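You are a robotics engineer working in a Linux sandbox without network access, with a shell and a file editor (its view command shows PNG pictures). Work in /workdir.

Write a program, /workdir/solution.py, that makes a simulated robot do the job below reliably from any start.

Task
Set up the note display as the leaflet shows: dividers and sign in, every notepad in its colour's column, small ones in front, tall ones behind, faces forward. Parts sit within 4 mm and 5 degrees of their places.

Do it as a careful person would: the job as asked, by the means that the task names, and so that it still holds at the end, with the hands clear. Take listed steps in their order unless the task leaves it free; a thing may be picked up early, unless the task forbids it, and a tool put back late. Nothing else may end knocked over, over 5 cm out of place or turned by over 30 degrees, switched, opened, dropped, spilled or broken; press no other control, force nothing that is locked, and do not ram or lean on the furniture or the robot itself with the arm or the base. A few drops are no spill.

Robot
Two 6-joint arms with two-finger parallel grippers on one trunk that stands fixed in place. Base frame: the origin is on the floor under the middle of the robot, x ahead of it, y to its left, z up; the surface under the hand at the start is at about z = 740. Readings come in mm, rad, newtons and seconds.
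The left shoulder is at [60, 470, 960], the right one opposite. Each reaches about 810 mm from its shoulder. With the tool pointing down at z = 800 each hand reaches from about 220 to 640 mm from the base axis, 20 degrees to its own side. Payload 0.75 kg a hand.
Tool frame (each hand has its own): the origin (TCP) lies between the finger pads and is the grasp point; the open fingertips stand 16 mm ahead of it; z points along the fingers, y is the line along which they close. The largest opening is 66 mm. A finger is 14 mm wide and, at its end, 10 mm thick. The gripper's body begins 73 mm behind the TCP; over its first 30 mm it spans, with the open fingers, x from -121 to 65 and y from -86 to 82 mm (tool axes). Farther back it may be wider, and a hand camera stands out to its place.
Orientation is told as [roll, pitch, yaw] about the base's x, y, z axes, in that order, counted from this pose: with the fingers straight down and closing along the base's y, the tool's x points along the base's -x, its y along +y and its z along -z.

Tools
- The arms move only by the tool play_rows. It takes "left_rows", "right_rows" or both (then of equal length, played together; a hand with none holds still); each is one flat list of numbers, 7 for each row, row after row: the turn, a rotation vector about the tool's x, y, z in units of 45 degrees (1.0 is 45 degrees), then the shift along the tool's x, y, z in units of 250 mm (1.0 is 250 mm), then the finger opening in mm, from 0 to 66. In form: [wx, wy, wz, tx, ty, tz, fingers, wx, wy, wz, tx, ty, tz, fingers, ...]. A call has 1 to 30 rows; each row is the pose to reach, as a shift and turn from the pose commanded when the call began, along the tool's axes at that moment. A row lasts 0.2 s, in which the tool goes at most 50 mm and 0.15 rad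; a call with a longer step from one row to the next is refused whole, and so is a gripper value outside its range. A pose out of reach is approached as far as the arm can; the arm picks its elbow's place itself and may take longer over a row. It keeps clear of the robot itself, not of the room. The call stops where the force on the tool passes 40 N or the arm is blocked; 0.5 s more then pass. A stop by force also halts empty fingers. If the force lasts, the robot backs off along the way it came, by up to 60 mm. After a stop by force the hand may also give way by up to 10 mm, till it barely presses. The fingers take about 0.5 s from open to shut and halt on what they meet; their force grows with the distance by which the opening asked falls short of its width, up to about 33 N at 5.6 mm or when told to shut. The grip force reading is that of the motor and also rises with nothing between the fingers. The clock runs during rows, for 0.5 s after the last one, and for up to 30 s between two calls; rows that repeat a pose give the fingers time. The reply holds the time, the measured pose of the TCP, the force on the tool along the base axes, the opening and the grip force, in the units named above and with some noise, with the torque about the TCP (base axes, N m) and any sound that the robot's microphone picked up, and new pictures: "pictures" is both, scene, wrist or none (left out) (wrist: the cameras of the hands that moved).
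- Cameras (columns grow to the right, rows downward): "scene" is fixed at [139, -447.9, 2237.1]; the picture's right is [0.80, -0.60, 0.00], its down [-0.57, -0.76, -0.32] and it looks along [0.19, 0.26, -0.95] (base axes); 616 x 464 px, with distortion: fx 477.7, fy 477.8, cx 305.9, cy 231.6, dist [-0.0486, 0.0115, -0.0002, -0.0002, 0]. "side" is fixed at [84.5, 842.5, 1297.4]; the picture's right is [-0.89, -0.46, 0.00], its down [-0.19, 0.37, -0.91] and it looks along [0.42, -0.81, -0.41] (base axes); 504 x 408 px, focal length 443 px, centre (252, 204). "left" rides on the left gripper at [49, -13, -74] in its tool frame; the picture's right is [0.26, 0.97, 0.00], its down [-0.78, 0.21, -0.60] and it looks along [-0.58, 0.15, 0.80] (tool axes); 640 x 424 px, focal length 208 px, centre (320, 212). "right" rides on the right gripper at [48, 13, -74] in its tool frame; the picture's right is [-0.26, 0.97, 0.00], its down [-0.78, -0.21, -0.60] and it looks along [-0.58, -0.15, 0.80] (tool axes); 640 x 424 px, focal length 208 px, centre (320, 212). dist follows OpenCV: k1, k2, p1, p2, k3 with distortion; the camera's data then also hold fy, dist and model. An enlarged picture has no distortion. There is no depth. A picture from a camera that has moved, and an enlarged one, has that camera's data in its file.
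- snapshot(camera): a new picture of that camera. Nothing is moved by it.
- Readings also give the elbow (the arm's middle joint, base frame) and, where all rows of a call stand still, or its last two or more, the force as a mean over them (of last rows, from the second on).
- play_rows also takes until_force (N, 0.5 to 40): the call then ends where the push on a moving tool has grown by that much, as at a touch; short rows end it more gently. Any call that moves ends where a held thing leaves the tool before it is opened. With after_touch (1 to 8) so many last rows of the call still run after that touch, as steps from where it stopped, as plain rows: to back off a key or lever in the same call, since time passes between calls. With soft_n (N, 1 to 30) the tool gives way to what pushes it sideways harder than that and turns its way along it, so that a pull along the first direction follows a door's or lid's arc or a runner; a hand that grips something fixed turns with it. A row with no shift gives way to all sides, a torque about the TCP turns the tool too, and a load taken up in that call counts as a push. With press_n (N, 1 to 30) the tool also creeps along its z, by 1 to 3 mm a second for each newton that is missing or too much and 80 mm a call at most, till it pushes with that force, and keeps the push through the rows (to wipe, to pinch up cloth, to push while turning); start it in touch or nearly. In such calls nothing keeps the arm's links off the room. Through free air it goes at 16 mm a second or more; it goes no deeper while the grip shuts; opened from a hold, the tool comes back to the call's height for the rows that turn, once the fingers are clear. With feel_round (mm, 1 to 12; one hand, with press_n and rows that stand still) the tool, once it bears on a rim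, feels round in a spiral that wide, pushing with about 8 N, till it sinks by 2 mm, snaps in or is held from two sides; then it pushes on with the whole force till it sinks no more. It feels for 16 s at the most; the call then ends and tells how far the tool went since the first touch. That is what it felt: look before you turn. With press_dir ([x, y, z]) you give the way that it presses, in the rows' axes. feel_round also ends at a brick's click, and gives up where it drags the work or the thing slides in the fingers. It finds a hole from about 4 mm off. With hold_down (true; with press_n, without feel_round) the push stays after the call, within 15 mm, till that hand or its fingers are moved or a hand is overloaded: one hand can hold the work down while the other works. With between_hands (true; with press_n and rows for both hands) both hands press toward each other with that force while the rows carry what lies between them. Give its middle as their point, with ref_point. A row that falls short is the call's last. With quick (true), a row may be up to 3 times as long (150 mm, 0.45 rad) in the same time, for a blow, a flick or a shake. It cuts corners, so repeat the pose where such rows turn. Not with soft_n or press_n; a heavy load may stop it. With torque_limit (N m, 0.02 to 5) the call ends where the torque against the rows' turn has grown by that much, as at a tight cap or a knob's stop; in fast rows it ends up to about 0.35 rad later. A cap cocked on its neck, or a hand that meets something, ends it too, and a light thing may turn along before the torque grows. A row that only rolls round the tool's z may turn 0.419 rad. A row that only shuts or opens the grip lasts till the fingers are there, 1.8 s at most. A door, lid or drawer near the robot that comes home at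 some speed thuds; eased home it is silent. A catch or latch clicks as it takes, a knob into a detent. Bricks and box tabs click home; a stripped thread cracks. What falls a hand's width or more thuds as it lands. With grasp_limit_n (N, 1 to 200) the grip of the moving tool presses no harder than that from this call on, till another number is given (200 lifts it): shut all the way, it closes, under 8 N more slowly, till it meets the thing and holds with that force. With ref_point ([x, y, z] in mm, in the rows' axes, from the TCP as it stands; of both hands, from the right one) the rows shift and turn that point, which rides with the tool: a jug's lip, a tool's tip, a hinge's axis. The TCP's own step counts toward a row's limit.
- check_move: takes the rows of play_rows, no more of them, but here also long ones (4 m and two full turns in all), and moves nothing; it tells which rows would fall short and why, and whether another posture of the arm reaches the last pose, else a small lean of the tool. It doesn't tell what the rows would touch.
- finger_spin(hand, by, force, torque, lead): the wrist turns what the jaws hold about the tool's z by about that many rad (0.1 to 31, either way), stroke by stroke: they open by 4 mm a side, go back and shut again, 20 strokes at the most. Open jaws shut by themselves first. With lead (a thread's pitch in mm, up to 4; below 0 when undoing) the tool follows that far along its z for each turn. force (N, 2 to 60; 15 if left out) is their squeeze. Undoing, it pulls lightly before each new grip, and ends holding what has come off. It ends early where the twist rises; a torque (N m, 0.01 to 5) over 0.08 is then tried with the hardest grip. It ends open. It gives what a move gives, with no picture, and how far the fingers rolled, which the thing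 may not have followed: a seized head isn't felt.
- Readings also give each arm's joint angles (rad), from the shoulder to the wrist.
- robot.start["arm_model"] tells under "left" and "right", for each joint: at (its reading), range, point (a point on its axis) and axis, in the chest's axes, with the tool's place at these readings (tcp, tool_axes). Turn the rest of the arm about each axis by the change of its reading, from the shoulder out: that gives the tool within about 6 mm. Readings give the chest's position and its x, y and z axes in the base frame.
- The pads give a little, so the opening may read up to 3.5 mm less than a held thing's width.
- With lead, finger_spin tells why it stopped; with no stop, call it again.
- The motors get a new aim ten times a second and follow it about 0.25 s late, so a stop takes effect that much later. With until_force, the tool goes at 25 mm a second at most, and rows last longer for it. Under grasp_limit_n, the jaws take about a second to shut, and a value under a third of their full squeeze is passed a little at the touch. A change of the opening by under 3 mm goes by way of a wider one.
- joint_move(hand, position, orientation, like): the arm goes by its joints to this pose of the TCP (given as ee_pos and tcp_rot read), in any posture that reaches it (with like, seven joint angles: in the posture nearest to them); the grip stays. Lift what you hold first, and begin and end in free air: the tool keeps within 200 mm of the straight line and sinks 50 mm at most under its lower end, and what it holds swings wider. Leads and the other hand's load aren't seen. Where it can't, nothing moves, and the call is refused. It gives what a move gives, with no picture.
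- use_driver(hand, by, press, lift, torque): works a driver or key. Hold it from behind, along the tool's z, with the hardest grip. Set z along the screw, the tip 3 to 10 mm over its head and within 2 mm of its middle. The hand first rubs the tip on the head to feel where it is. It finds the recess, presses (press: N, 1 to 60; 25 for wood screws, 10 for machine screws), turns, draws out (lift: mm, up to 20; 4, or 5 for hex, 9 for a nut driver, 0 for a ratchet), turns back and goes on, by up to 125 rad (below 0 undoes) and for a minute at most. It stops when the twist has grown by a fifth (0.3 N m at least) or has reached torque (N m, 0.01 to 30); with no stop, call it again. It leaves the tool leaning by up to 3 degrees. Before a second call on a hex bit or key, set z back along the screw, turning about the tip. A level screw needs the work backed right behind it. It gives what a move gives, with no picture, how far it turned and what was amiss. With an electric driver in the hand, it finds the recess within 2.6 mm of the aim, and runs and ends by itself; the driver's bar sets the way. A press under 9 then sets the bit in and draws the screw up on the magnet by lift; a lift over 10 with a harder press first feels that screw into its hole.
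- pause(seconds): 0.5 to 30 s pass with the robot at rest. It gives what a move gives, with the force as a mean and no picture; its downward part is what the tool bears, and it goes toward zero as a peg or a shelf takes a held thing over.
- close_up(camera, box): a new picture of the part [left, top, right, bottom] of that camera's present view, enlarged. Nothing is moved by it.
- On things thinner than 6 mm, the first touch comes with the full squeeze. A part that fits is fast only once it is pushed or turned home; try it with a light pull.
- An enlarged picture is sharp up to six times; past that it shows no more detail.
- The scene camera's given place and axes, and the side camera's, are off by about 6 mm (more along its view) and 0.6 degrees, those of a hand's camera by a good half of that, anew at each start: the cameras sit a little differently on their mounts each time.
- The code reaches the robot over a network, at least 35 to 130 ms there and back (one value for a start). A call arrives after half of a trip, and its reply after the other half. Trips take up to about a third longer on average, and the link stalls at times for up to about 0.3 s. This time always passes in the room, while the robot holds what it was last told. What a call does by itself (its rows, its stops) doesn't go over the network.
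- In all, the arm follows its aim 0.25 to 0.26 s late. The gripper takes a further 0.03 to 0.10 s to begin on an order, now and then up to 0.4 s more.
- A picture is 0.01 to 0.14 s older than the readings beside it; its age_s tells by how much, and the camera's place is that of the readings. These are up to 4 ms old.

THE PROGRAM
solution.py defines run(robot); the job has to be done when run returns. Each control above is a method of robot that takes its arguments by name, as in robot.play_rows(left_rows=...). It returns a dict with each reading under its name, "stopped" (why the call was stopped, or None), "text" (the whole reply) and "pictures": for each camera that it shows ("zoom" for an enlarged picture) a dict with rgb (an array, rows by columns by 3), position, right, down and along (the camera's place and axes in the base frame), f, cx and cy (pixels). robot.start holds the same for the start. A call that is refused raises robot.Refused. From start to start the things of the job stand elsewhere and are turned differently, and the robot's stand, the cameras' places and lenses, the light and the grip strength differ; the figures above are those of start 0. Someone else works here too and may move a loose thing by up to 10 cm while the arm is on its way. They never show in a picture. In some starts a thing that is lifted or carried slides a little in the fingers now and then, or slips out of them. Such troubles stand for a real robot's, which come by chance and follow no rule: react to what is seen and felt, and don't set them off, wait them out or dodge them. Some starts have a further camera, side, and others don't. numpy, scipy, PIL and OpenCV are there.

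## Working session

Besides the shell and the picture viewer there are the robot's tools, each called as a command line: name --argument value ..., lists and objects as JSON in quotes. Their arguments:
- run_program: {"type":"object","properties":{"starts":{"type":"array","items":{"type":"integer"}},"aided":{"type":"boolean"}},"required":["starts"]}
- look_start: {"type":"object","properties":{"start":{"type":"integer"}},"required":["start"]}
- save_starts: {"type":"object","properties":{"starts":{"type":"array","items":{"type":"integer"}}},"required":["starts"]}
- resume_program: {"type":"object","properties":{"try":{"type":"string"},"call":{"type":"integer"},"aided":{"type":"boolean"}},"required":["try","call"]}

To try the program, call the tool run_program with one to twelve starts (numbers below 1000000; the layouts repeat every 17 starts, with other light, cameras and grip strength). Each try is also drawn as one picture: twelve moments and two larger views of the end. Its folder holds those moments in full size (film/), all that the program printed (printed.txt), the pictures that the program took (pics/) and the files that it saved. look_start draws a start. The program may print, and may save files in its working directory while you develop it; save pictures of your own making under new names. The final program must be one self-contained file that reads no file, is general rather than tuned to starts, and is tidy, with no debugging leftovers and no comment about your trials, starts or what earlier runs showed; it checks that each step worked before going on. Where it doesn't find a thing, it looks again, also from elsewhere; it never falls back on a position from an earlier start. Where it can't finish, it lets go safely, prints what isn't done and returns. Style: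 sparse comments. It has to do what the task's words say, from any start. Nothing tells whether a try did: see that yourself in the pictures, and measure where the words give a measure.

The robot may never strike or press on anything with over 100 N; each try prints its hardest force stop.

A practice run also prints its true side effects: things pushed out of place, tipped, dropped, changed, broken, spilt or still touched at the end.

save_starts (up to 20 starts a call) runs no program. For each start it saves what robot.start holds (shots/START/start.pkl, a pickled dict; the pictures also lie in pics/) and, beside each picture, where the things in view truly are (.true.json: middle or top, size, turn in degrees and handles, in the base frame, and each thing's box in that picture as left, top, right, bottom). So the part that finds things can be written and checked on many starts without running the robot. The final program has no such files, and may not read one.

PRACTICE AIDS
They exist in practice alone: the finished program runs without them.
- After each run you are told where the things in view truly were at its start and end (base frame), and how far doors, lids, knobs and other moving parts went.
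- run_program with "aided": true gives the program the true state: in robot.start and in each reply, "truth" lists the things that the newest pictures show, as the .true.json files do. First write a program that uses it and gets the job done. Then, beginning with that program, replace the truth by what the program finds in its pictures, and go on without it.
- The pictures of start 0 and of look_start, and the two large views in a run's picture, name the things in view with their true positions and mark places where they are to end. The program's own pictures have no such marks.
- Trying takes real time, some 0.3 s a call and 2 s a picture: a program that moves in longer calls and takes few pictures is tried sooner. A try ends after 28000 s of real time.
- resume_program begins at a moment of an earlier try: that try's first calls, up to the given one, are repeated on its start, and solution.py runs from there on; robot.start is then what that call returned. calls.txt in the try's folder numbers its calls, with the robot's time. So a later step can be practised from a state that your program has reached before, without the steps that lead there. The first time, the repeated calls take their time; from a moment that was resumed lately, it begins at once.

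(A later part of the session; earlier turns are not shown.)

```bash
cd /workdir; cat src/f_world.py
```

```text
# ---------------------------------------------------------------- the table and what stands on it

class Part(Node):
    def __init__(self, kind, rack, x):
        super().__init__(shift(x, 0, 6), rack, SHAPES[kind])
        self.kind, self.rack, self.home, self.goal = kind, rack, self.T, None
        self.middle = (self.shape.lo + self.shape.hi) / 2
        self.doubtful, self.sighted, self.tries, self.missed, self.trouble = False, None, 0, [], 'it is not in its place'

    def near(self, T, degrees, mm):
        """Whether the part's turn and its middle are so near to those of this pose."""
        M = inv(T) @ self.world()
        return norm(rotvec(M)) < degrees * DEG and norm(apply(M, self.middle) - self.middle) < mm

    def lying(self):
        return self.parent is None and bool(abs(self.T[2, 0]) > .8)

    def slots(self):
        return self.rack.T @ self.home, self.goal.world()

    def seated(self):
        return self.goal is not None and self.parent is self.goal and not self.doubtful and self.near(self.goal.world(), 4.6, 3.7)

    def lodge(self):
        """Ties the part, as it lies, to its rack, to its place or to neither."""
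        home, goal = self.slots()
        self.attach(self.rack if self.near(home, 3, 3) else self.goal if self.near(goal, 12, 20) else None)

    def __str__(self):
        return f'{self.colour} {self.kind} notepad' if self.kind in ROWS else self.kind


def corners(xs, ys, zs):
    return np.array(list(itertools.product(xs, ys, zs)), float)


def upright(point, T):
    """The pose on the table under this point that is turned about the vertical like T."""
    return shift(*point[:2], TABLE) @ turn(z=rotvec(T)[2] / DEG)


def match_colours(samples):
    """The order of the four colours that suits these four samples best, whatever the colour of the light."""
    seen = np.log(np.array(samples, float) + 5) @ CHROMA
    meant = np.log([PAINT[c] for c in COLOURS]) @ CHROMA
    seen, meant = seen - seen.mean(0), meant - meant.mean(0)
    rated = sorted((-(seen * meant[list(p)]).sum() / (norm(seen) * norm(meant) + 1e-9), p)
                   for p in itertools.permutations(range(4)))
    return [COLOURS[i] for i in rated[0][1]], -rated[0][0]


class World:
    def __init__(self, robot):
        self.robot = robot
        self.arms = self.left, self.right = Arm(robot, 'left'), Arm(robot, 'right')
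        self.display = Node(np.eye(4), None, SHAPES['display'])
        self.racks, self.parts = [], []
        pads = [(kind, x) for kind, x in zip(np.repeat(['small', 'square', 'tall'], 2), range(-100, 101, 40))]
        for name, content in (('pad rack', pads), ('pad rack', pads), ('divider rack', [('divider', x) for x in (-30, 0, 30)]),
                              ('sign rack', [('sign', 0)])):
            self.racks.append(Node(np.eye(4), None, SHAPES[name]))
            self.parts += [Part(str(kind), self.racks[-1], x) for kind, x in content]
        self.room = [Node(np.eye(4), self.display, shape) for shape in ROOM] + [Node(np.eye(4), None, STAND)]
        self.scene, self.sights, self.first_clues = Node(np.eye(4)), {}, []

    def other(self, arm):
        return self.left if arm is self.right else self.right

    def things(self):
        nodes = [self.display] + self.racks + self.parts
        return [node for node in nodes if not node.missing and not (node.parent or node).missing]

    def group(self, root):
        return [node for node in self.things() if node.under(root)]

    def parts_near(self, point):
        return [part for part in self.parts if not part.missing and part.near(shift(*point), 360, 200)]

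    def prop_of(self, part):
        """The pad of its own size that a pad leans on, if any: their headers then leave no room for a finger."""
        W = part.world()
        if part.kind in ROWS and .3 < abs(W[2, 0]) < .8 and W[2, 2] > .55:
            lean = W[:2, 2] / norm(W[:2, 2])
            return next((other for other in self.parts_near(W[:3, 3]) if other.kind == part.kind and other is not part
                         and norm((other.world() - W)[:2, 3] - 40 * lean) < 22), None)

    def bodies(self):
        return self.things() + self.left.bodies + self.right.bodies

    def park_pose(self, arm):
        return shift(130, -200 * arm.side, 1100) @ turn(z=60 * arm.side) @ pose(DOWN)

    def scene_view(self):
        picture = self.robot.snapshot(camera='scene')['pictures']['scene']
        if not self.scene.T[:3, 3].any():
            self.scene.T = camera_pose(picture)
        return View(picture, self.scene)

    def find(self, wide, root, view, xs, ys, yaws):
        """Finds a thing in a view; failing that, in new pictures of the patches around."""
        bodies = self.group(root)
        score, best = comb(view, root, bodies, xs, ys, yaws), root.T
        for dx, dy in ((0, 0), (0, 1), (0, -1), (-1, 0), (1, 0)):
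            if score > .6:
                break
            at = np.add(xs, dx * 130), np.add(ys, dy * 130)
            again = close_view(self.robot, 'scene', wide, corners(at[0] + [-110, 110], at[1] + [-110, 110], (TABLE, TABLE + 120)))
            rating = comb(again, root, bodies, *at, yaws, count=8)
            if rating > score + .03:
                score, best, view = rating, root.T, again
        root.T, root.missing, self.sights[root] = best, score < .42, view

    def window(self, rack):
        xs, ys, yaws = RACK_SIDES[self.racks.index(rack)]
        return xs + self.display.T[0, 3], ys + self.display.T[1, 3], yaws

    def survey(self):
        for arm in self.arms:
            if not any(arm.jump(raised(self.park_pose(arm), h)) for h in (0, 25, -25)):
                raise Trouble('the arms cannot be moved out of the view')
        wide = self.scene_view()

        def patch(xs, ys):
            return close_view(self.robot, 'scene', wide, corners(xs, ys, (TABLE, TABLE + 120)))

        self.find(wide, self.display, patch((320, 660), (-400, 120)), (380, 600), (-260, 20), range(-9, 10, 3))
        if self.display.missing:
            raise Trouble('the display was not found')
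        x, y = self.display.T[:2, 3]
        left, right = patch((x - 210, x + 150), (y + 170, y + 500)), patch((x - 210, x + 180), (y - 530, y - 170))
        for rack, view in zip(self.racks, (left, right, right, left)):
            self.find(wide, rack, view, *self.window(rack))
        self.name_colours()
        for root in self.sights:
            eye, p = self.scene.T[:3, 3], root.T[:3, 3]
            root.T = upright(p + (p - eye) * (TABLE - p[2]) / (p[2] - eye[2]), root.T)
        free = [(self.scene, spread(.7, (7, 7, 12)))] + [(root, spread((0, 0, 3), (20, 20, 0))) for root in self.sights]
        Fit(list(dict.fromkeys(self.sights.values())), self.things(), free).refine((5, 4, 3), 7.)
        trace('survey', self.display.T[:3, 3], [p.colour for p in self.parts[:12]])  # dev

    def table_views(self):
        wide = self.scene_view()
        patches = [apply(self.display.T, corners((-260, 170), (y - 210, y + 210), (0, 100))) for y in (-360, 0, 380)]
        return [close_view(self.robot, 'scene', wide, patch).freeze(self.arms) for patch in patches]

    def clues(self, view, stuffs=(), before=None):
        return Clues(view, self.things() + view.hiders + self.room, stuffs, before)

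    def follow_rack(self, rack):
        """Finds a rack anew if it has been moved."""
        wide, T, bodies = self.scene_view(), rack.T, self.group(rack)
        view = close_view(self.robot, 'scene', wide, T[:3, 3] + corners((-220, 220), (-220, 220), (0, 120)))
        stayed = Fit([view], bodies, [(rack, spread((0, 0, 1), (3, 3, 0)))]).refine((4, 3)).score
        yaws = rotvec(T)[2] / DEG + np.arange(-45, 46, 3)
        if stayed > .6 or comb(view, rack, bodies, *(T[:2, 3:4] + [-115, 115]), yaws) < max(.5, stayed + .12):
            rack.T = T
        else:
            self.stand_rack(rack, [view])
        trace('rack', stayed, deg(inv(T) @ rack.T))  # dev

    def find_rack(self, rack, views):
        """Finds a missing rack in the views of other cameras."""
        rack.missing = False
        found = [(comb(view, rack, self.group(rack), *self.window(rack), count=10), i, rack.T) for i, view in enumerate(views)]
        trace('find_rack', [(round(f[0], 2), deg(f[2]).round(1).tolist()) for f in found])  # dev
        if not found or max(found)[0] < .5:
            raise Trouble('a rack was not found')
        score, i, rack.T = max(found)
        self.sights[rack] = views[i]
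        self.stand_rack(rack, views)
        self.name_colours()

    def stand_rack(self, rack, views):
        rack.T = upright(rack.T[:3, 3], rack.T)
        Fit(views, self.things(), [(rack, spread((0, 0, 2), (6, 6, 0)))], self.group(rack)).refine((5, 3))

    def review(self, views, parts):
        """Refits the parts that may have been knocked. One that isn't seen in its place is left in doubt."""
        for part in parts:
            T, bodies = part.T, self.things()
            if sum(len(Marks(view, bodies, 5., [part]).px) for view in views) < 40:
                continue
            stayed = Fit(views, bodies, [(part, spread(.6, .8))], [part]).refine((4, 3)).score
            part.T, knocked = T, 0.
            if stayed < .62:
                leaning = [T @ shift(z=9) @ turn(y=angle) @ shift(z=-9) for angle in (-11, 0, 11)]
                knocked = best_fit(views, bodies, part, spread((2, 4, 2), 2, (0, 0, 12)), leaning).score
                if knocked > max(.6, stayed + .2):
                    part.lodge()
                else:
                    part.T, part.doubtful = T, stayed < .35
            trace('  review', part, stayed, knocked, deg(inv(T) @ part.T) if part.parent else 'astray', part.doubtful)  # dev

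    def locate(self, outline, clues, point, last):
        """Rates the poses of a missing part about this point, and gives the best with its rating."""
        part, views, others = outline.part, [clue.view for clue in clues], self.things()

        def rated(T):
            part.T = T
            fit = Fit(views, others + [part], [(part, spread(3, 3, part.middle))], [part]).search()
            hits = np.concatenate([[]] + [hit for marks, hit in fit.hits])
            likely = .2 * any(part.near(T, 3, 3) for T in part.slots()) - .05 * norm(gap(last, part.T)[:3])
            cover = outline.cover(clues)
            trace('    rated', len(hits), hits.mean() if len(hits) else 0, cover, likely, deg(part.T))  # dev
            return hits.sum() / (len(hits) + 60) + cover - .3 * (cover < .06) + likely, part.T

        slots = [T for T in part.slots() if norm(apply(T, part.middle) - point) < 90]
        found = [rated(T) for T in slots]
        if not any(rating > 1.35 for rating, T in found):
            found += [rated(T @ shift(z=13) @ turn(y=angle)) for T in slots for angle in (-32, 32) if part.kind in ROWS]
            found += [rated(T) for T in outline.poses(clues, others, point)]
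            best, centre = max(found, key=lambda f: f[0]), part.shape.solids[0].points.mean(0)
            found += [rated(best[1] @ shift(*centre) @ turn(*angles) @ shift(*-centre))
                      for angles in SYMMETRIES.get(part.kind, ()) if best[0] > .5]
        rating, part.T = max(found, key=lambda f: f[0])
        trace('  locate', part, rating, deg(part.T), [overlay('locate', c.view, self.things() + [part], [part]) for c in clues])  # dev
        return rating, part.T

    def assign(self, columns):
        """Gives each part its place and lists them in the leaflet's order."""
        order = []
        dividers = sorted((p for p in self.parts if p.kind == 'divider'), key=lambda p: -p.world()[1, 3])
        for part, y in zip(dividers, (PITCH, 0, -PITCH)):
            part.goal = Node(shift(-.6, y, 10.2) @ turn(z=-90), self.display)
            order.append(part)
        for kind, (x, z) in ROWS.items():
            for k, colour in enumerate(columns):
                part = next(p for p in self.parts if (p.kind, p.colour) == (kind, colour))
                part.goal = Node(shift(x, (1.5 - k) * PITCH - .3 * np.sign(1.5 - k) * (k in (0, 3)), z), self.display)
                order.append(part)
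        self.parts[-1].goal = Node(shift(77.8, 0, 154.8), self.display)
        return order + self.parts[-1:]

    def name_colours(self):
        if any(rack.missing for rack in self.racks[:2]):
            return
        for kind in ROWS:
            pads, samples = [p for p in self.parts if p.kind == kind], []
            for pad in pads:
                view, top = self.sights[pad.rack], BLOCKS[kind]
                spots = np.vstack([corners((-3, -1), range(-32, 33, 4), [top]),
                                   corners([-4.7], range(-32, 33, 8), range(25, int(top), 5))])
                px = view.pixel(apply(pad.world(), spots))
                depth, body, solid, normal = cast(view.camera.world()[:3, 3], view.rays(px), self.group(pad.rack))
                rgb = view.colours(px[(body == self.group(pad.rack).index(pad)) & (solid == 0)] if (solid == 0).sum() > 9 else px)
                samples.append(np.median(rgb[np.argsort(-rgb.max(1))[:max(8, len(rgb) // 2)]], 0))
            colours, rating = match_colours(samples)
            trace('colours', kind, colours, rating)  # dev
            for pad, colour in zip(pads, colours):
                pad.colour = colour

    def calibrate(self, arm):
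        """Finds from the fingers in its pictures how the hand's camera sits on its mount."""
        doubt = spread(.6, 4.)
        for opening in (66, 24):
            if arm.grip != opening:
                arm.squeeze(opening)
            view = arm.view()
            fit = Fit([view], arm.bodies, [(arm.camera, doubt)]).search()
            fit.views = [view, arm.view(apply(arm.tool.T, corners((-15, 15), (-opening / 2 - 18, opening / 2 + 18), (-20, 22))))]
            doubt = fit.refine((3, 3)).spread_of(arm.camera) * 1.5
            trace('mount', arm.hand, fit.score, deg(arm.camera.T), overlay('mount', fit.views[1], arm.bodies))  # dev
        for opening in (0, 8, 0, 8, 0):
            arm.squeeze(opening)
            arm.empty_force += arm.force / 3 * (opening == 0)
            trace('empty', arm.force, arm.opening)  # dev

    def align(self, arm, fixed, close):
        """Takes a hand's pictures and fits its pose to the things that stand still, if need be within a wider spread."""
        views, T, doubt, found = [arm.view()], arm.tool.T, arm.doubt(), []
        for L in (doubt, widened(doubt, spread(1.5, 5)), widened(doubt, spread(3, 10))):
            arm.tool.T = T
            fit = Fit(views[:1], self.bodies(), [(arm.tool, L)], fixed)
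            fit.search() if found or norm(L[:3]) > 2 * DEG else fit.refine((7, 4), 7.)
            if close is not None:
                fit.views = views = views[:1] + (views[1:] or [arm.view(close())])
                fit.refine((5, 3), 7.)
            found.append((fit.score - .04 * len(found), len(found), fit))
            if fit.score > .66:
                break
        if len(found) > 1: trace('  wider', arm.hand, [round(f[2].score, 2) for f in found])  # dev
        arm.tool.T = T
        return max(found)[2]

    def look(self, arms, part=None, doubt=None, close=None, starts=()):
        """Fits the hands' true poses, the racks and, within its spread of doubt about these starts, one part to new pictures."""
        before, state = [arm.tool.T for arm in arms], state_of(self)  # dev
        fixed = [node for node in self.things() if node is not part and not any(node is arm.held for arm in self.arms)]
        hands, bodies = [self.align(arm, fixed, close) for arm in arms], self.bodies()
        views, loose = [view for fit in hands for view in fit.views], [(part, doubt)] if part else []
        frames = [fit.free[0] for fit in hands] + [(rack, spread((0, 0, .3), (.8, .8, 0))) for rack in self.racks]
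        d = np.concatenate([fit.d for fit in hands] + [np.zeros(3 * len(self.racks))])
        scenery = Fit(views, bodies, frames, fixed)
        scenery.set(d)
        if part:
            own = best_fit(views, bodies, part, doubt, list(starts) or [part.T], frames[:len(arms) > 1 and part is arms[0].held])
            d[:own.cuts[-2]] += own.d[:own.cuts[-2]]
            d, part.T = np.r_[d, own.d[own.cuts[-2]:]], own.rest[-1]
        scenery.set(scenery.d * 0)
        fit = Fit(views, bodies, frames + loose, self.things())
        fit.set(d)
        fit.refine((7, 5, 3) if part and norm(own.d[:own.cuts[-2]]) > 1 else (3,))
        fit.good = all(fit.share(fixed, arm.camera) > .48 for arm in arms)
        for arm, T in zip(arms, before):  # dev
            trace('  look', arm.hand, fit.share(fixed, arm.camera), deg(inv(T) @ arm.tool.T), [(round(fit.share([n], arm.camera), 2), deg(inv(fit.rest[-1]) @ n.T).round(1).tolist(), truth_error(n)) for n, L in loose], overlay(arm.hand, hands[arms.index(arm)].views[-1], self.bodies(), self.things()))  # dev
        remember(self, views, state, fit.free)  # dev
        if fit.good:
            for arm in arms:
                arm.learn(fit.spread_of(arm.tool))
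            if part and fit.share([part]) > .6:
                part.sighted = part.world()
        else:
            fit.set(fit.d * 0)
        return fit

    def still_view(self, arm, points):
        """A close view of these points whose camera has been fitted to it, as a list that is empty if that failed."""
        fit = self.look([arm], close=lambda: points)
        return [fit.views[1].freeze(self.arms)] if fit.good else []

    def read_labels(self, arm):
        """The colours of the columns, from the labels on the display's front."""
        D = self.display.T
        view = arm.view(apply(D, corners([-76], (-180, 180), (0, 32))))
        samples = []
        for k in range(4):
            px = view.pixel(apply(D, corners([-76.3], np.arange(-34, 35, 2) + (1.5 - k) * PITCH, range(8, 27, 2))))
            rgb = view.colours(px)
            samples.append(np.median(rgb[np.argsort(-rgb.max(1))[:len(rgb) * 2 // 3]], 0))
        trace('labels', *match_colours(samples), overlay('labels', view, self.bodies(), self.things()))  # dev
        return match_colours(samples)
```

```bash
cd /workdir; cat src/h_job.py
```

```text
# ---------------------------------------------------------------- the job

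TRIES = 8


def around(part, low=None, high=None, margin=14):
    lo, hi = part.shape.lo, part.shape.hi
    zs = lo[2] - margin if low is None else low, hi[2] + margin / 2 if high is None else high
    return lambda: apply(part.world(), corners((-margin, margin), (lo[1] - margin, hi[1] + margin), zs))


def rims(part, grasp):
    """For each rim that the part meets on its way down: its height, the part's offset there, the y of the point that
    meets it, and that point's tolerances in mm and degrees. The sign goes in with one corner first."""
    first, last = MOUTHS[part.kind]
    if part.kind in ROWS:
        column = part.goal.T[1, 3]
        side_wall = [(45, shift(-3, -np.sign(column)), 0, (2, 1, 3), .8)] if abs(column) > PITCH else []
        return [(first, shift(-3.5), 0, (2, 1, 3), .8), *side_wall, (last, shift(.3), 0, (.7, 1.2, 2.5), .7)]
    if part.kind == 'divider':
        return [(rim, shift(y=x), y, within, (.7, .7, .3)) for rim, x, y, within in (
            (first, -3, 50, (1.5, .3, 2.5)), (58.8, -3, 10, (1.5, .5, 3)),
            (38.9, -3, -30, (1.5, .5, 3)), (last, 0, -60, (.6, .5, 3)))]
    k = np.sign(grasp.T[1, 3] - .1 * grasp.arm.side)
    y = k * part.shape.hi[1]
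    near, far = (shift(y=corner + by * k) @ turn(x=-3 * k) @ shift(y=-corner) for corner, by in ((y, -1.5), (-y, .4)))
    return [(first, near, y, (.35, 1.2, 2.5), (.7, .9, .5)), (first, far, -y, (.5, .7, 2.5), (.7, .9, .5))]


class Job:
    def __init__(self, robot):
        self.world = World(robot)
        self.planner = Planner(self.world)

    def travel(self, arm, T):
        arm.retreat = None
        if not arm.travel(self.planner.route(arm, T)) and (arm.stopped or not arm.travel(self.planner.route(arm, T))):
            raise Trouble('the arm was stopped on its way')
        trace('  arrived', arm.hand, deg(inv(T) @ arm.tool.T), arm.q)  # dev

    def rest(self, arm):
        T = shift(270, -270 * arm.side, 1060) @ turn(x=25 * arm.side) @ turn(z=70 * arm.side) @ pose(DOWN)
        if norm(gap(arm.tool.T, T)[3:]) > 30:
            self.travel(arm, T)

    def park(self):
        for arm in self.world.arms:
            arm.grip = 66.
            self.travel(arm, self.world.park_pose(arm))

    def make_way(self, arm, *poses):
        """Sends the other hand away if it is near these poses."""
        other = self.world.other(arm)
        if other.held is None and min(norm(gap(other.tool.T, T)[3:]) for T in poses) < 380:
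            self.rest(other)

    def watch(self, arm, target, normal, busy):
        arm.grip = 66.
        self.travel(arm, self.planner.post(arm, target, normal, busy))
        if not any(self.world.look([arm]).good for _ in range(2)):
            raise Trouble('the display is not in sight')

    def look_at_held(self, arms, low=None, high=None, moved=False):
        """Finds how the part lies in the first hand. That hand sees it edge on, so only a second one tells it all."""
        part = arms[0].held
        x, y, z = apply(inv(part.T), (0, 0, 16))
        if part.kind in ROWS and z < BLOCKS[part.kind] - 3 and arms[0].opening < 2:
            part.T = part.T @ shift(x - HEADERS[part.kind][0][0], 0, z - BLOCKS[part.kind] - 12)
        before, close = part.T, around(part, low, high)
        grip, axis = apply(inv(before), (0, 0, 6)), before[1, :3]
        if len(arms) == 1:
            if self.world.look(arms, part, spread((.3, .7, .7), (.4, .3, 1), grip), close).share([part]) < .6:
                part.T = before
            return
        usual = spread((2, 1.2, 1), (.5, 2, 2), grip) if moved else spread((1, .7, .7), (.4, 1, 1), grip)
        swung = [before @ shift(*grip) @ turn(*axis * angle) @ shift(*-grip) for angle in range(-96, 97, 12)]
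        swung += [T @ shift(0, *-way * part.world()[2, 1:3]) for T in swung[7:10] for way in (15, 30)]
        for doubt, region, starts, enough in ((usual, close, [before], .66),
                                              (spread((5, 1.5, 1.5), (.7, 7, 8), grip), close, [before], .66),
                                              (spread((5, 2, 2), (1, 7, 8), grip), around(part, margin=45), swung, .5)):
            part.T = before
            fit = self.world.look(arms, part, doubt, region, starts)
            if fit.good and fit.share([part], arms[1].camera) > enough and fit.weaker_share(part, arms[1].camera) > .4:
                return
        part.T = before
        raise Lost(f'the {part} is not seen in the hand')

    def check_grasp(self, grasp, part):
        change = untwist(part.T @ grasp.T)
        trace('INHAND', grasp.arm.force, deg(inv(grasp.T) @ inv(part.T)))  # dev
        if norm(change[:3]) > 5 * DEG or norm(change[3:]) > 6:
            raise Slid(f'the {part} has slid in the fingers')

    def close_in(self, arms, part, grasp, back, doubt):
        """Brings the open fingers from a little way off to their place on the part, looking on the way."""
        arm = arms[0]

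        def goal(distance=0):
            return shift(*back * (distance + 3 * grasp.across)) @ part.world() @ grasp.T

        clear = next((d for d in range(26, 55, 4) if clearance(arm.ghost(goal(d), 0), [part], 2) > 0), 55)
        arm.grip = grasp.opening
        self.travel(arm, goal(clear + 27))
        arm.retreat = arm.tool.T
        trace('  clear', clear)  # dev
        for _ in range(3):
            before = inv(arm.tool.T) @ goal()
            fit = self.world.look(arms, part, doubt, around(part))
            if not fit.good or fit.share([part], arm.camera) < .42:
                raise Trouble(f'the {part} is not where it was')
            change = gap(before, inv(arm.tool.T) @ goal())
            arm.line(goal(clear + 9))
            if norm(change[3:]) < 3 and norm(change[:3]) < 2 * DEG:
                break
        across = np.abs(goal()[:3, 1]) ** 2
        arm.settle(goal(clear + 9), (0, 0, 16), 3 - 1.5 * across, 1.5, 2)
        arm.line(goal(2), step=12)
        arm.settle(goal(), (0, 0, 10), 1.4 - .6 * across, .8, 4)
        if grasp.across and not arm.line(goal(-4), step=4, touching=True):
            raise Trouble(f'the hand was stopped at the {part}')

    def seize(self, part, grasp):
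        arm, T = grasp.arm, grasp.T
        if not arm.shut_on(grasp.thick):
            trace('MISSED', part, arm.opening, arm.force, deg(inv(part.world() @ T) @ arm.tool.T))  # dev
            raise Trouble(f'the fingers did not shut on the {part} as they should')
        trace('CLOSED', part, arm.opening, arm.force, deg(inv(part.world() @ T) @ arm.tool.T))  # dev
        off = untwist(inv(part.world() @ T) @ arm.tool.T) * [0, 1, 0, 1, 0, 1]
        part.parent, part.T, arm.held = arm.tool, inv(grasp.T @ twist(off)), part

    def pick(self, part, grasp):
        """Takes the part and draws it straight out of its slot, or away from what it leans on."""
        arm, racked = grasp.arm, part.parent is part.rack
        self.make_way(arm, part.world() @ grasp.T, arm.tool.T)
        doubt = spread((.3, 1.5, .7), (1, .7, .3)) if racked else spread(1, 1, part.shape.hi[2] / 2 * UP)
        part.missed.append(grasp)
        self.close_in([arm], part, grasp, grasp.entry, doubt)
        self.seize(part, grasp)
        part.missed.pop()
        arm.retreat = shift(*grasp.exit) @ arm.tool.T
        within = (.7, 1.2, 5) if part.kind in ROWS else (1.2, .7, 5)
        for height in (11, 24, 45) if racked else ():
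            def goal():
                return raised(part.rack.T @ part.home, height) @ inv(part.T)

            arm.line(goal(), step=4)
            if height == 11:
                self.look_at_held([arm])
            if height < 45:
                arm.settle(goal(), part.T[:3, 3], within, 1., 3, touching=height < 20)
        if not racked:
            arm.line(arm.retreat, step=5, touching=True)
        self.look_at_held([arm])

    def pass_on(self, part, give, take, spot):
        giver, taker = give.arm, take.arm
        self.make_way(giver, spot @ give.T)
        self.travel(giver, spot @ inv(part.T))
        self.watch(taker, apply(spot, (0, 0, part.shape.hi[2] / 2)), spot[:3, 0], giver.ghost_at(giver.q))
        self.look_at_held([giver, taker], moved=True)
        self.check_grasp(give, part)
        self.close_in([taker, giver], part, take, -(part.world() @ take.T)[:3, 2],
                      spread((.3, .7, .7), (.5, .4, .7), give.T[:3, 3]))
        self.seize(part, take)
        giver.held, giver.retreat, taker.retreat = None, giver.tool.T @ shift(z=-75), None
        giver.squeeze(give.opening + 6)
        giver.withdraw(15)

    def put(self, part, grasp):
        """Lowers the part past one rim after the other, looking before each, and lets it go."""
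        arm, E, (first, last) = grasp.arm, grasp.ending, MOUTHS[part.kind]
        arms, G = [arm, self.world.other(arm)], part.goal.world()
        stages = rims(part, grasp)

        def goal(height, offset=np.eye(4)):
            return G @ shift(z=height - E[2, 3]) @ offset @ E @ inv(part.T)

        def height(y=0):
            return apply(inv(G) @ part.world(), (0, y, 0))[2]

        def point(y):
            return apply(part.T, (0, y, 0))

        def descend(to, offset, y, within, degrees):
            arm.nudge(goal(to, offset), point(y), within, degrees, touching=True)
            trace('  DOWN', to, height(y), deg(inv(G) @ part.world()))  # dev
            return height(y) < to + 3.5

        self.make_way(arm, goal(0), arm.tool.T)
        self.travel(arm, shift(-2) @ goal(first + 24, stages[0][1]))
        arm.retreat = arm.tool.T
        self.watch(arms[1], raised(G, first)[:3, 3], G[:3, 0], arm.ghost_at(arm.q) + arm.ghost_at(arm.posture(goal(0))))
        self.look_at_held(arms, -40, moved=True)
        self.check_grasp(grasp, part)
        for k, (rim, offset, y, within, degrees) in enumerate(stages):
            way_down = shift(-2.8) if part.kind in ROWS and rim == last else np.eye(4)
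            firmer = 6 * (part.kind == 'sign' and k > 0)
            for attempt in range(6):
                if height(y) > rim + 9:
                    if k > 0:
                        roughly = np.add(within, (2, .5, 9))
                        arm.settle(goal(height(y), way_down @ offset), point(y), roughly, 1.5, 2, touching=True)
                    arm.line(goal(rim + 5, way_down @ offset), step=8, touching=k > 0)
                if height(y) < rim + 16:
                    arm.settle(goal(rim + 4, offset), point(y), within, degrees, 2, touching=k > 0)
                    self.look_at_held(arms, -25, 45)
                    arm.settle(goal(rim + 4, offset), point(y), within, degrees, 4, touching=k > 0)
                    if descend(rim - 7, offset, y, within, degrees):
                        break
                self.look_at_held(arms, -25, 45, moved=True)
                trace('BLOCKED', part.kind, k, rim, height(y), deg(inv(G) @ part.world()))  # dev
                if abs(height(y) - rim - 1) < 4 + firmer / 3:
                    descend(rim - 7 - firmer, offset, y, within, degrees)
                    if height(y) < rim - 3:
                        self.look_at_held(arms, -25, 45, moved=True)
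                        trace('SLID IN', height(y))  # dev
                if height(y) < rim - 3:
                    break
                arm.line(goal(max(rim, height(y)) + 5, offset), step=8, touching=True)
            else:
                raise Trouble(f'the {part} does not go in')
        for attempt in range(3):
            descend(E[2, 3], np.eye(4), 0, (1, 1, 2), .7)
            self.look_at_held(arms, 0, moved=attempt > 0)
            if height() < min(E[2, 3] + 5 + 2.5 * attempt, last - 3):
                break
        else:
            raise Trouble(f'the {part} does not go in')
        trace('RELEASE', deg(inv(G) @ part.world()))  # dev
        arm.held, arm.retreat = None, raised(arm.tool.T, 45)
        part.parent, part.T = part.goal, np.eye(4)
        arm.squeeze(grasp.parting)
        arm.withdraw(12)
        fit = self.world.look(arms, part, spread((1, 3, 1), (1.5, 1.5, 3)), around(part, 0))
        trace('PLACED', part, fit.share([part]), deg(part.T))  # dev
        if fit.share([part]) < .55 or not part.seated():
            raise Trouble(f'the {part} does not stand right')

    def carry(self, part):
        grasps, spots = self.planner.plan(part)
        if grasps and grasps[0].arm.held is None:
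            self.pick(part, grasps[0])
            if grasps[0].across:
                if not self.show(grasps[0].arm):
                    raise Trouble(f'the {part} slipped out of the fingers')
                grasps, spots = self.planner.plan(part)
        if grasps is None:
            raise Trouble(f'no grasp found for the {part}')
        for give, take, spot in zip(grasps, grasps[1:], spots):
            self.pass_on(part, give, take, spot)
        self.put(part, grasps[-1])

    def show(self, arm):
        """Holds a part up for the other hand to see, and tells whether it is still there."""
        part, other = arm.held, self.world.other(arm)
        tilt = (55, 25, 40)[part.tries % 3] * arm.side
        T = shift(self.world.display.T[0, 3] - 110, -30 * arm.side, 1060) @ turn(x=tilt) @ turn(z=90 * arm.side) @ pose(DOWN)
        self.make_way(arm, T, arm.tool.T)
        self.travel(arm, T)
        self.watch(other, apply(part.world(), part.middle), part.world()[:3, 0], arm.ghost_at(arm.q))
        try:
            self.look_at_held([arm, other], moved=True)
        except Lost:
            if arm.opening > 2 or arm.force > 1.15 * arm.empty_force:
                raise
            arm.held = None
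        return arm.held is part

    def survey_place(self, point, size=90):
        """Views from up to four sides of a place, by the hands' cameras."""
        world, views = self.world, []
        for arm in sorted(world.arms, key=lambda a: -norm(a.joints.shoulder - point)):
            self.make_way(arm, shift(*point), arm.tool.T)
            for normal in ((1, 0, -.6), (0, arm.side, -.6)):
                try:
                    self.watch(arm, point, normal / norm(normal), world.other(arm).bodies)
                except Trouble:
                    continue
                if all(norm(gap(view.camera.T, arm.camera.world())[3:]) > 25 for view in views):
                    views += world.still_view(arm, point + corners((-size, size), (-size, size), (-30, 90)))
        return views

    def seek_rack(self, rack):
        """Looks with the hands' cameras for a rack that the scene camera did not show, keeping them off its side of the table."""
        world = self.world
        xs, ys, yaws = world.window(rack)
        world.room.append(Node(np.eye(4), None, Shape([box(xs + [-70, 70], ys + [-60, 60], (TABLE, TABLE + 140), 'mask')], 40.)))
        views = self.survey_place(np.r_[xs.mean(), ys.mean(), TABLE + 40], 170)
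        self.park()
        world.room.pop()
        world.find_rack(rack, views)

    def seek(self, part, last):
        """Finds a part that isn't where it should be: in the patches of its colours on the table, or in one of its slots."""
        world, outline = self.world, Outline(part)
        part.missing |= any(part.parent is arm.tool for arm in world.arms)
        self.park()
        if part.parent is part.rack:
            world.follow_rack(part.rack)
        part.missing, part.parent, part.T = True, None, last
        overview = list(zip(world.table_views(), world.first_clues))
        way = np.linspace(*(apply(T, part.middle) for T in (part.slots()[0] if part.sighted is None else part.sighted, last)), 20)
        places = [spot for view, before in overview for spot in world.clues(view, outline.stuffs, before).spots()]
        places += [(3000, apply(T, part.middle)) for T in part.slots()]
        places = [(area / (1 + (norm((way - point)[:, :2], axis=1).min() / 90) ** 2), point)
                  for area, point in places + [(300, np.r_[end[:2], TABLE]) for end in way[::19]]]
        tried, best = [], (.65, None, [])
        trace('SEEK', part, way[0], last[:3, 3], [(round(a), p.round().tolist()) for a, p in sorted(places, key=lambda place: -place[0])[:6]])  # dev
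        for weight, point in sorted(places, key=lambda place: -place[0]):
            if len(tried) < 6 and best[0] < 1.3 - .1 * len(tried) and all(norm(point - other) > 60 for other in tried):
                tried.append(point)
                views = self.survey_place(point)
                if views:
                    world.review(views, world.parts_near(point))
                    pairs = [(view, None) for view in views] + overview
                    clues = [world.clues(view, outline.stuffs, before) for view, before in pairs
                             if view.inside(view.pixel(point), 30)]
                    best = max(best, (*world.locate(outline, clues, point, last), views), key=lambda b: b[0])
        if best[1] is None:
            raise Trouble(f'the {part} was not found')
        part.missing, part.T, part.sighted = False, best[1], best[1]
        part.lodge()
        world.review(best[2], [other for other in world.parts_near(best[1][:3, 3]) if other is not part])
        trace('FOUND', part, best[0], 'rack' if part.parent is part.rack else 'goal' if part.parent is part.goal else 'astray', deg(part.world()), truth_error(part))  # dev
        keep('found', self, part)  # dev

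    def prop_up(self, part):
        """Pushes a pad that leans on its neighbour, and that neighbour, toward upright with the shut fingers."""
        push, length = self.planner.push(part)
        arm, T, way = push.arm, part.world() @ push.T, push.exit
        trace('PUSH', part, describe(push), length)  # dev
        self.make_way(arm, T, arm.tool.T)
        arm.grip = 1.
        self.travel(arm, raised(T, 45))
        arm.retreat = arm.tool.T
        if not self.world.look([arm], close=around(part)).good:
            raise Trouble(f'the {part} is not in sight')
        arm.line(T, step=10)
        arm.settle(T, (0, 0, 16), (2, 3, 1.5), 2, 3, touching=True)
        arm.line(shift(*way * length) @ T, step=3, touching=True)
        arm.retreat = shift(*way * (length - 4) + 50 * UP) @ T

    def recover(self, part):
        """Frees the hands, and finds out where the part is."""
        for arm in sorted(self.world.arms, key=lambda a: a.held is part):
            arm.withdraw()
        last = part.world()
        if not any(arm.held is part and self.show(arm) for arm in self.world.arms):
            self.seek(part, last)
            if self.world.prop_of(part):
                self.prop_up(part)
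                self.free_hands()
                self.seek(part, part.world())
        part.doubtful = False

    def lay_down(self, arm):
        """Lays what the hand holds before the display, as low as can be, so that it only sinks onto its face or back."""
        part, options, (front, middle) = arm.held, [], self.world.display.T[:2, 3] - (92, 0)
        others = self.planner.obstacles(part)
        things = [node for node in others if node not in self.world.room]
        for y, tilt, lean in itertools.product(range(-160, 161, 40), range(-20, 71, 10), (60, 45, 30, 15)):
            T = turn(y=-lean) @ turn(x=tilt * arm.side) @ turn(z=90 * arm.side) @ pose(DOWN)
            points = apply(T @ part.T, part.shape.probes)
            T = shift(front - points[:, 0].max(), middle + y - points[:, 1].mean(), TABLE + 2 - points[:, 2].min()) @ T
            if 300 < arm.joints.stretch(T) < 600:
                room = min(clearance(arm.ghost(T, 24), others), clearance([Node(T @ part.T, None, part.shape)], things))
                options.append((tight(room, 12.) + apply(T @ part.T, part.middle)[2] / 10 + abs(y) / 400, len(options), T))
        for cost, i, T in sorted(option for option in options if np.isfinite(option[0]))[:60]:
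            away = raised(T @ shift(z=-55), 15)
            if any(arm.best_posture(end) is None for end in (T, raised(T, 50), away)):
                continue
            try:
                self.make_way(arm, T, arm.tool.T)
                self.travel(arm, raised(T, 50))
            except Trouble:
                continue
            arm.line(T, step=8, touching=True)
            trace('LAID', part, cost, deg(part.world()))  # dev
            part.attach(None)
            arm.held, arm.retreat = None, away
            return arm.withdraw()
        raise Trouble(f'no place found to set the {part} down')

    def do(self, part):
        """Works on one part till it is seated or has had all its tries."""
        while part.tries < TRIES and not part.seated():
            part.tries += 1
            try:
                if part.doubtful:
                    self.recover(part)
                if not part.seated():
                    self.carry(part)
            except (Trouble, ValueError, self.world.robot.Refused) as trouble:
                part.doubtful, part.trouble = not isinstance(trouble, Slid), trouble
                if not isinstance(trouble, Trouble): trace('TROUBLE!', __import__('traceback').format_exc())  # dev
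                trace('TROUBLE', trouble, [(a.force, a.opening) for a in self.world.arms], part.world()[:3, 3], 'call', TRUTH['n'])  # dev
        self.free_hands()
        trace('clock', self.world.robot.pause(seconds=.5)['clock'], 'cpu', time.process_time(), 'call', TRUTH['n'])  # dev

    def free_hands(self):
        for arm in sorted(self.world.arms, key=lambda a: a.held is not None):
            arm.least_force = -np.inf
            arm.withdraw()
            if arm.held:
                self.lay_down(arm)

    def view_display(self, arm, point):
        D = self.world.display.T
        self.make_way(arm, D)
        self.watch(arm, apply(D, point), D[:3, 0], self.world.other(arm).bodies)

    def check(self):
        """Looks the display over with both hands."""
        world, views = self.world, []
        for arm in world.arms:
            self.view_display(arm, (0, -70 * arm.side, 190))
            half = corners((-60, 80), (20 * arm.side, -180 * arm.side), (30, 240))
            views += world.still_view(arm, apply(world.display.T, half))
        trace('CHECK', [overlay('check', v, world.things(), world.things()) for v in views])  # dev
        world.review(views, [part for part in world.parts if part.seated()])

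    def prepare(self):
        """Finds everything on the table and lists the parts in their order."""
        world, readings = self.world, []
        world.survey()
        for arm in world.arms:
            world.calibrate(arm)
        for rack in world.racks:
            if rack.missing:
                self.seek_rack(rack)
        world.first_clues = [world.clues(view) for view in world.table_views()]
        for arm in world.arms:
            self.view_display(arm, (-76, -40 * arm.side, 17))
            readings.append(world.read_labels(arm))
            self.rest(arm)
        return world.assign(max(readings, key=lambda r: r[1])[0])

    def run(self):
        order = self.prepare()

        def due():
            return next((part for part in order if part.tries < TRIES and not part.seated()), None)

        try:
            while due():
                self.do(due())
                if not due():
                    self.check()
        finally:
            for arm in self.world.arms:
                self.rest(arm)


def run(robot):
    robot = Spy(robot)  # dev
    job = Job(robot)
    try:
        job.run()
    except (Trouble, ValueError, robot.Refused) as trouble:
        print('Stopped:', trouble)
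        trace('STOPPED', trouble)  # dev
    for part in job.world.parts:
        if not part.seated():
            print(f'Not done: the {part} ({part.trouble})')
    dump()  # dev
```

```bash
cd /workdir; cat runs/050_start850021/trace.txt | cut -c1-220 | tail -n +151 | grep -v settled
```

```text
  look right 0.81 [-0.0, 0.0, -0.0, -0.6, 0.4, -0.0] [((0.85), [0.1, -0.0, -0.2, 0.1, 0.3, 0.2], 'T[0.6, 0.0, 0.1]')] 48
  look left 0.72 [0.0, 0.1, -0.1, 0.3, -0.1, 0.1] [((0.76), [0.1, -0.0, -0.2, 0.1, 0.3, 0.2], 'T[0.6, 0.0, 0.1]')] 49
  DOWN 14.5 13.53 [-0.3, -0.5, -0.2, 0.7, 0.1, 13.2]
  DOWN 1.5 1.78 [-0.2, -0.0, -0.2, -0.2, 0.3, 1.8]
  look right 0.78 [0.1, -0.2, -0.0, 0.3, -0.1, -0.0] [((0.84), [0.1, -0.2, 0.0, 0.3, 0.1, -0.3], 'T[-0.4, -0.1, -0.4]')] 50
  look left 0.71 [0.0, 0.1, -0.0, 0.4, -0.1, 0.5] [((0.73), [0.1, -0.2, 0.0, 0.3, 0.1, -0.3], 'T[-0.4, -0.1, -0.4]')] 51
RELEASE [0.1, -0.3, -0.2, 0.4, 0.3, 1.4]
  look right 0.81 [0.0, -0.0, -0.0, -0.2, -0.1, -0.4] [((0.84), [-0.1, -0.3, -0.4, 0.5, -0.1, -0.2], 'T[0.4, -0.2, -0.0]')] 52
  look left 0.72 [-0.0, -0.0, 0.0, 0.4, -0.1, 0.2] [((0.79), [-0.1, -0.3, -0.4, 0.5, -0.1, -0.2], 'T[0.4, -0.2, -0.0]')] 53
PLACED divider 0.81 [-0.1, -0.3, -0.4, 0.5, -0.1, -0.2]
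clock 199.6 cpu 36.37 call 223
PLAN divider 0.63 |r tilt 15 lean 0 roll -1 th 4.8 at [0, 8, 77] [0.0, 1.5]
  route left 3.0 0 3.0 2 [25.0, 25.0]
  arrived left [-0.2, -0.0, 0.0, -1.4, 0.6, -0.2] [0.5, -0.4, 2.0, 0.4, 1.3, -0.8]
  route right -3.81 0 -3.81 4 [23.9, 9.6]
  arrived right [0.1, 0.1, 0.1, 2.4, -0.0, -2.2] [-0.2, 0.3, 1.8, 0.3, 0.9, -0.8]
  clear 30
  look right 0.73 [0.2, 0.2, 0.1, -1.2, 0.6, -2.8] [((0.86), [-0.0, -5.5, 1.0, 0.2, -0.0, -0.0], 'T[-5.5, -2.4, -0.3]')] 54
  look right 0.71 [0.0, 0.1, -0.0, -0.2, 0.2, -0.0] [((0.81), [-0.0, -0.6, -0.5, 0.6, 0.1, -0.0], 'T[-5.3, -2.3, -0.3]')] 55
MISSED divider 0.0 23.9 [2.3, -3.5, -0.7, -18.9, -9.6, -26.2]
TROUBLE the fingers did not shut on the divider as they should [(0.1, 65.6), (23.9, 0.0)] [499.8, -544.4, 746.0] call 237
  route left 3.0 0 3.0 2 [25.0, 25.0]
  arrived left [-0.1, -0.3, -0.1, 0.2, 0.9, -1.0] [1.3, -0.3, 1.7, -0.0, 1.7, 0.3]
  route right 2.0 0 2.0 2 [8.5, 25.0]
  arrived right [-0.0, 0.1, 0.2, -0.6, -0.5, -0.1] [1.3, -0.3, 1.7, 0.0, 1.7, 0.2]
rack 0.53 [0.0, 0.0, 0.6, 4.2, 18.0, 0.0]
SEEK divider [496.8, -539.0, 804.0] [499.8, -544.4, 746.0] [(2850, [517.0, -540.0, 804.0]), (1048, [526.0, -540.0, 761.0]), (300, [497.0, -539.0, 740.0]), (300, [497.0, -539.0, 740.0]), (178, [472.0, -182.0, 809.0])]
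  post left inf [517.4, -539.7, 804.3] None
  post left inf [517.4, -539.7, 804.3] None
  post right inf [517.4, -539.7, 804.3] None
  post right inf [517.4, -539.7, 804.3] None
  post left inf [496.8, -539.0, 740.0] None
  post left inf [496.8, -539.0, 740.0] None
  post right inf [496.8, -539.0, 740.0] None
  post right inf [496.8, -539.0, 740.0] None
  post left 1.13 [471.8, -181.6, 808.5] [365.5, -107.1, 900.7]
  route left 3.0 0 3.0 2 [25.0, 25.0]
  arrived left [-0.0, -0.0, 0.1, 0.3, 0.0, 2.8] [1.2, 0.7, 1.2, -1.0, 0.6, 1.4]
  look left 0.81 [-0.6, -0.0, 0.1, -0.8, 2.8, 1.7] [] 56
  look left 0.81 [0.1, -0.1, 0.1, -0.4, -0.2, 0.1] [] 57
  post left 0.96 [471.8, -181.6, 808.5] [400.0, -95.9, 921.9]
  route left 3.0 0 3.0 2 [25.0, 25.0]
  arrived left [-0.4, 0.1, 0.1, -1.3, 0.2, 0.2] [1.1, 0.7, 1.1, -0.2, 0.6, 0.4]
  look left 0.79 [-0.1, 0.1, 0.2, 0.6, 0.8, -0.4] [] 58
  look left 0.8 [0.1, -0.1, -0.1, -0.8, -0.2, -0.8] [] 59
  route left 3.0 0 3.0 2 [25.0, 25.0]
  arrived left [0.1, 0.1, -0.3, 0.1, -1.6, -0.5] [0.5, -0.4, 2.0, 0.4, 1.3, -0.7]
  post right 0.99 [471.8, -181.6, 808.5] [360.4, -191.3, 921.9]
  route right 3.0 0 3.0 2 [25.0, 25.0]
  arrived right [0.1, 0.1, -0.1, -1.8, -1.2, -1.4] [1.0, 0.1, 2.1, -0.9, 0.7, 1.6]
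  look right 0.8 [-0.1, 0.0, 0.1, 0.4, 0.2, 1.3] [] 60
  look right 0.79 [-0.0, 0.1, -0.0, -0.2, -0.1, 1.1] [] 61
  post right 1.12 [471.8, -181.6, 808.5] [418.7, -295.6, 974.9]
  route right 3.0 0 3.0 2 [25.0, 25.0]
  arrived right [0.0, 0.1, 0.4, -0.6, -0.1, -0.8] [0.2, -0.0, 2.0, 0.6, 0.9, -1.2]
  look right 0.77 [0.1, 0.2, -0.0, 4.0, -2.3, -2.9] [] 62
  look right 0.76 [0.1, -0.2, -0.1, -0.8, -0.2, -1.1] [] 63
  review pink square notepad 0.79 0.0 [0.0, 0.0, 0.0, 0.0, 0.0, 0.0] False
  review blue square notepad 0.8 0.0 [0.0, 0.0, 0.0, 0.0, 0.0, 0.0] False
  review green tall notepad 0.83 0.0 [0.0, 0.0, 0.0, 0.0, 0.0, 0.0] False
  review yellow tall notepad 0.81 0.0 [0.0, 0.0, 0.0, 0.0, 0.0, 0.0] False
  review divider 0.81 0.0 [0.0, 0.0, 0.0, 0.0, 0.0, 0.0] False
  review divider 0.85 0.0 [0.0, 0.0, 0.0, 0.0, 0.0, 0.0] False
    rated 627 0.19 -0.58 -0.02 [-0.6, -1.5, -89.5, 469.5, -186.6, 753.3]
    rated 3 0.85 0.0 -0.05 [1.1, -6.2, -3.3, 557.8, -157.6, 765.1]
    rated 0 0 0.0 -0.06 [-20.4, -3.6, -0.2, 554.0, -188.4, 761.1]
    rated 23 0.67 -0.08 -0.05 [-8.1, -5.9, -5.0, 560.8, -168.5, 803.1]
    rated 81 0.13 -0.26 -0.08 [80.4, -20.8, -31.3, 601.4, -97.3, 844.6]
    rated 267 0.1 -0.11 -0.11 [115.9, -41.1, -29.5, 553.2, -160.0, 955.7]
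  locate divider -0.24 [-8.1, -5.9, -5.0, 560.8, -168.5, 803.1] [64, 65, 66, 67, 68]
TROUBLE the divider was not found [(0.0, 65.6), (0.1, 66.0)] [560.8, -168.5, 803.1] call 265
  route left 3.0 0 3.0 2 [25.0, 25.0]
  arrived left [-0.0, -0.2, -0.3, -1.1, 0.6, -0.3] [1.3, -0.3, 1.7, -0.0, 1.7, 0.3]
  route right 3.0 0 3.0 2 [25.0, 25.0]
  arrived right [0.1, -0.2, 0.0, 0.8, -0.3, -0.8] [1.3, -0.3, 1.7, 0.0, 1.7, 0.2]
SEEK divider [496.8, -539.0, 804.0] [560.8, -168.5, 803.1] [(2861, [517.0, -540.0, 804.0]), (1688, [472.0, -182.0, 809.0]), (1048, [526.0, -540.0, 761.0]), (300, [497.0, -539.0, 740.0]), (300, [555.0, -160.0, 740.0])]
  post left inf [516.6, -540.2, 804.3] None
  post left inf [516.6, -540.2, 804.3] None
  post right inf [516.6, -540.2, 804.3] None
  post right inf [516.6, -540.2, 804.3] None
  post left 1.12 [471.8, -181.6, 808.5] [365.5, -107.1, 900.7]
  route left 3.0 0 3.0 2 [25.0, 25.0]
  arrived left [-0.1, 0.0, -0.2, -1.9, -1.3, -0.2] [1.2, 0.7, 1.2, -1.0, 0.6, 1.4]
  look left 0.8 [-0.0, -0.0, -0.1, 0.3, 0.2, -0.1] [] 69
  look left 0.81 [0.2, -0.1, -0.0, -0.7, -0.2, 0.2] [] 70
  post left 0.96 [471.8, -181.6, 808.5] [400.0, -95.9, 921.9]
  route left 3.0 0 3.0 2 [25.0, 25.0]
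  arrived left [0.1, 0.1, -0.1, 0.1, -0.1, -0.3] [1.0, 0.7, 1.1, -0.2, 0.6, 0.4]
  look left 0.79 [-0.1, -0.0, -0.0, 0.4, -0.1, 0.5] [] 71
  look left 0.8 [0.1, -0.0, -0.1, -0.2, -0.1, -0.1] [] 72
  route left 3.0 0 3.0 2 [25.0, 25.0]
  arrived left [-0.0, 0.1, -0.1, 0.4, 1.0, 1.7] [0.5, -0.4, 2.0, 0.4, 1.3, -0.8]
  post right 0.99 [471.8, -181.6, 808.5] [360.4, -191.3, 921.9]
  route right 3.0 0 3.0 2 [25.0, 25.0]
  arrived right [0.1, 0.1, -0.1, -0.6, 0.1, -0.3] [1.0, 0.1, 2.1, -0.9, 0.7, 1.6]
  look right 0.79 [0.0, -0.1, -0.0, 0.3, 0.4, -0.4] [] 73
  look right 0.79 [0.0, 0.1, -0.0, 0.3, -0.4, 0.5] [] 74
  post right 1.12 [471.8, -181.6, 808.5] [418.7, -295.6, 974.9]
  route right 3.0 0 3.0 2 [25.0, 25.0]
  arrived right [0.2, 0.0, -0.1, 0.7, 0.5, 0.6] [0.2, -0.0, 2.0, 0.6, 0.8, -1.2]
  look right 0.77 [-0.0, 0.2, 0.0, 0.4, 0.4, 0.6] [] 75
  look right 0.76 [0.0, -0.0, -0.0, -0.1, -0.2, -0.2] [] 76
  review pink square notepad 0.8 0.0 [0.0, 0.0, 0.0, 0.0, 0.0, 0.0] False
  review blue square notepad 0.8 0.0 [0.0, 0.0, 0.0, 0.0, 0.0, 0.0] False
  review green tall notepad 0.82 0.0 [0.0, 0.0, 0.0, 0.0, 0.0, 0.0] False
  review yellow tall notepad 0.8 0.0 [0.0, 0.0, 0.0, 0.0, 0.0, 0.0] False
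  review divider 0.79 0.0 [0.0, 0.0, 0.0, 0.0, 0.0, 0.0] False
  review divider 0.85 0.0 [0.0, 0.0, 0.0, 0.0, 0.0, 0.0] False
    rated 661 0.23 -0.54 -0.07 [-1.9, -0.9, -89.7, 470.0, -186.9, 750.5]
    rated 4 0.85 -0.0 -0.03 [23.7, -5.1, 4.8, 557.5, -118.2, 773.1]
    rated 0 0 0.0 -0.01 [-18.6, -7.0, -3.3, 557.7, -191.5, 767.3]
    rated 17 0.62 -0.07 -0.04 [-51.4, -4.9, -7.8, 558.1, -220.2, 813.0]
    rated 57 0.78 -0.02 -0.03 [25.9, -7.2, 1.8, 560.1, -136.6, 793.1]
    rated 274 0.24 -0.09 -0.13 [137.5, -48.4, -20.5, 540.0, -161.7, 988.5]
  locate divider 0.03 [25.9, -7.2, 1.8, 560.1, -136.6, 793.1] [77, 78, 79, 80, 81]
  route right 3.0 0 3.0 2 [25.0, 25.0]
  arrived right [0.2, 0.2, -0.2, 0.6, -1.5, 0.5] [0.5, -0.4, 2.0, 0.4, 1.3, -0.8]
  post left inf [496.8, -539.0, 740.0] None
  post left inf [496.8, -539.0, 740.0] None
  post right inf [496.8, -539.0, 740.0] None
  post right inf [496.8, -539.0, 740.0] None
  post left 1.54 [555.1, -160.3, 740.0] [396.4, -49.2, 910.7]
  route left 3.0 0 3.0 2 [25.0, 25.0]
  arrived left [-0.2, 0.1, -0.2, -0.0, 0.8, -1.0] [1.1, 0.6, 1.3, -0.6, 0.6, 0.9]
  look left 0.79 [-0.1, -0.1, 0.1, 0.3, 0.4, 0.1] [] 82
  look left 0.79 [0.0, 0.1, -0.1, -0.6, -0.1, 0.2] [] 83
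  post left 1.49 [555.1, -160.3, 740.0] [399.0, 25.8, 945.1]
  route left 3.0 0 3.0 2 [25.0, 25.0]
  arrived left [-0.1, -0.1, -0.2, -2.3, 0.9, -1.0] [0.9, 0.3, 1.7, -0.1, 0.4, 0.2]
  look left 0.75 [-0.1, 0.0, 0.1, -0.3, -0.2, -0.7] [] 84
  look left 0.77 [0.1, 0.1, -0.1, -0.2, 0.1, -0.0] [] 85
  route left 3.0 0 3.0 2 [25.0, 25.0]
  arrived left [0.0, 0.1, -0.2, -0.5, -0.8, 2.0] [0.5, -0.4, 2.0, 0.4, 1.3, -0.7]
  post right 1.17 [555.1, -160.3, 740.0] [429.8, -171.3, 906.4]
  route right 3.0 0 3.0 2 [25.0, 25.0]
  arrived right [0.2, 0.1, -0.2, -0.2, -0.3, 0.5] [0.8, 0.3, 1.8, -0.6, 0.7, 1.1]
  look right 0.77 [0.0, 0.0, 0.1, -0.6, 0.3, -0.0] [] 86
  look right 0.79 [-0.0, -0.0, -0.0, -0.4, 0.3, 0.3] [] 87
  post right 1.51 [555.1, -160.3, 740.0] [469.1, -344.8, 984.1]
  route right 3.0 0 3.0 3 [25.0, 25.0]
  arrived right [-0.1, 0.1, -0.2, -2.0, 0.3, 0.9] [0.1, 0.1, 1.8, 0.6, 1.0, -1.3]
  look right 0.76 [-0.0, 0.2, 0.1, 1.5, -0.3, 0.1] [] 88
  look right 0.76 [0.0, -0.0, 0.1, 0.2, 0.2, 0.1] [] 89
  review yellow tall notepad 0.81 0.0 [0.0, 0.0, 0.0, 0.0, 0.0, 0.0] False
  review divider 0.85 0.0 [0.0, 0.0, 0.0, 0.0, 0.0, 0.0] False
  review divider 0.84 0.0 [0.0, 0.0, 0.0, 0.0, 0.0, 0.0] False
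    rated 17 0.82 0.0 -0.14 [152.5, -3.8, 3.2, 555.6, -150.2, 828.7]
    rated 0 0 0.0 -0.15 [158.1, 5.2, 7.9, 548.2, -128.0, 835.9]
    rated 0 0 0.0 -0.13 [140.6, -3.4, 1.2, 551.5, -106.7, 823.9]
    rated 0 0 0.0 -0.15 [0.1, 177.6, 12.0, 550.3, -132.9, 856.3]
    rated 4 0.69 0.0 -0.15 [2.1, 166.7, 60.7, 548.5, -180.5, 839.5]
  locate divider -0.26 [152.5, -3.8, 3.2, 555.6, -150.2, 828.7] [90, 91, 92, 93, 94]
TROUBLE the divider was not found [(0.0, 65.6), (0.0, 66.0)] [555.6, -150.2, 828.7] call 307
clock 349.9 cpu 78.36 call 308
```

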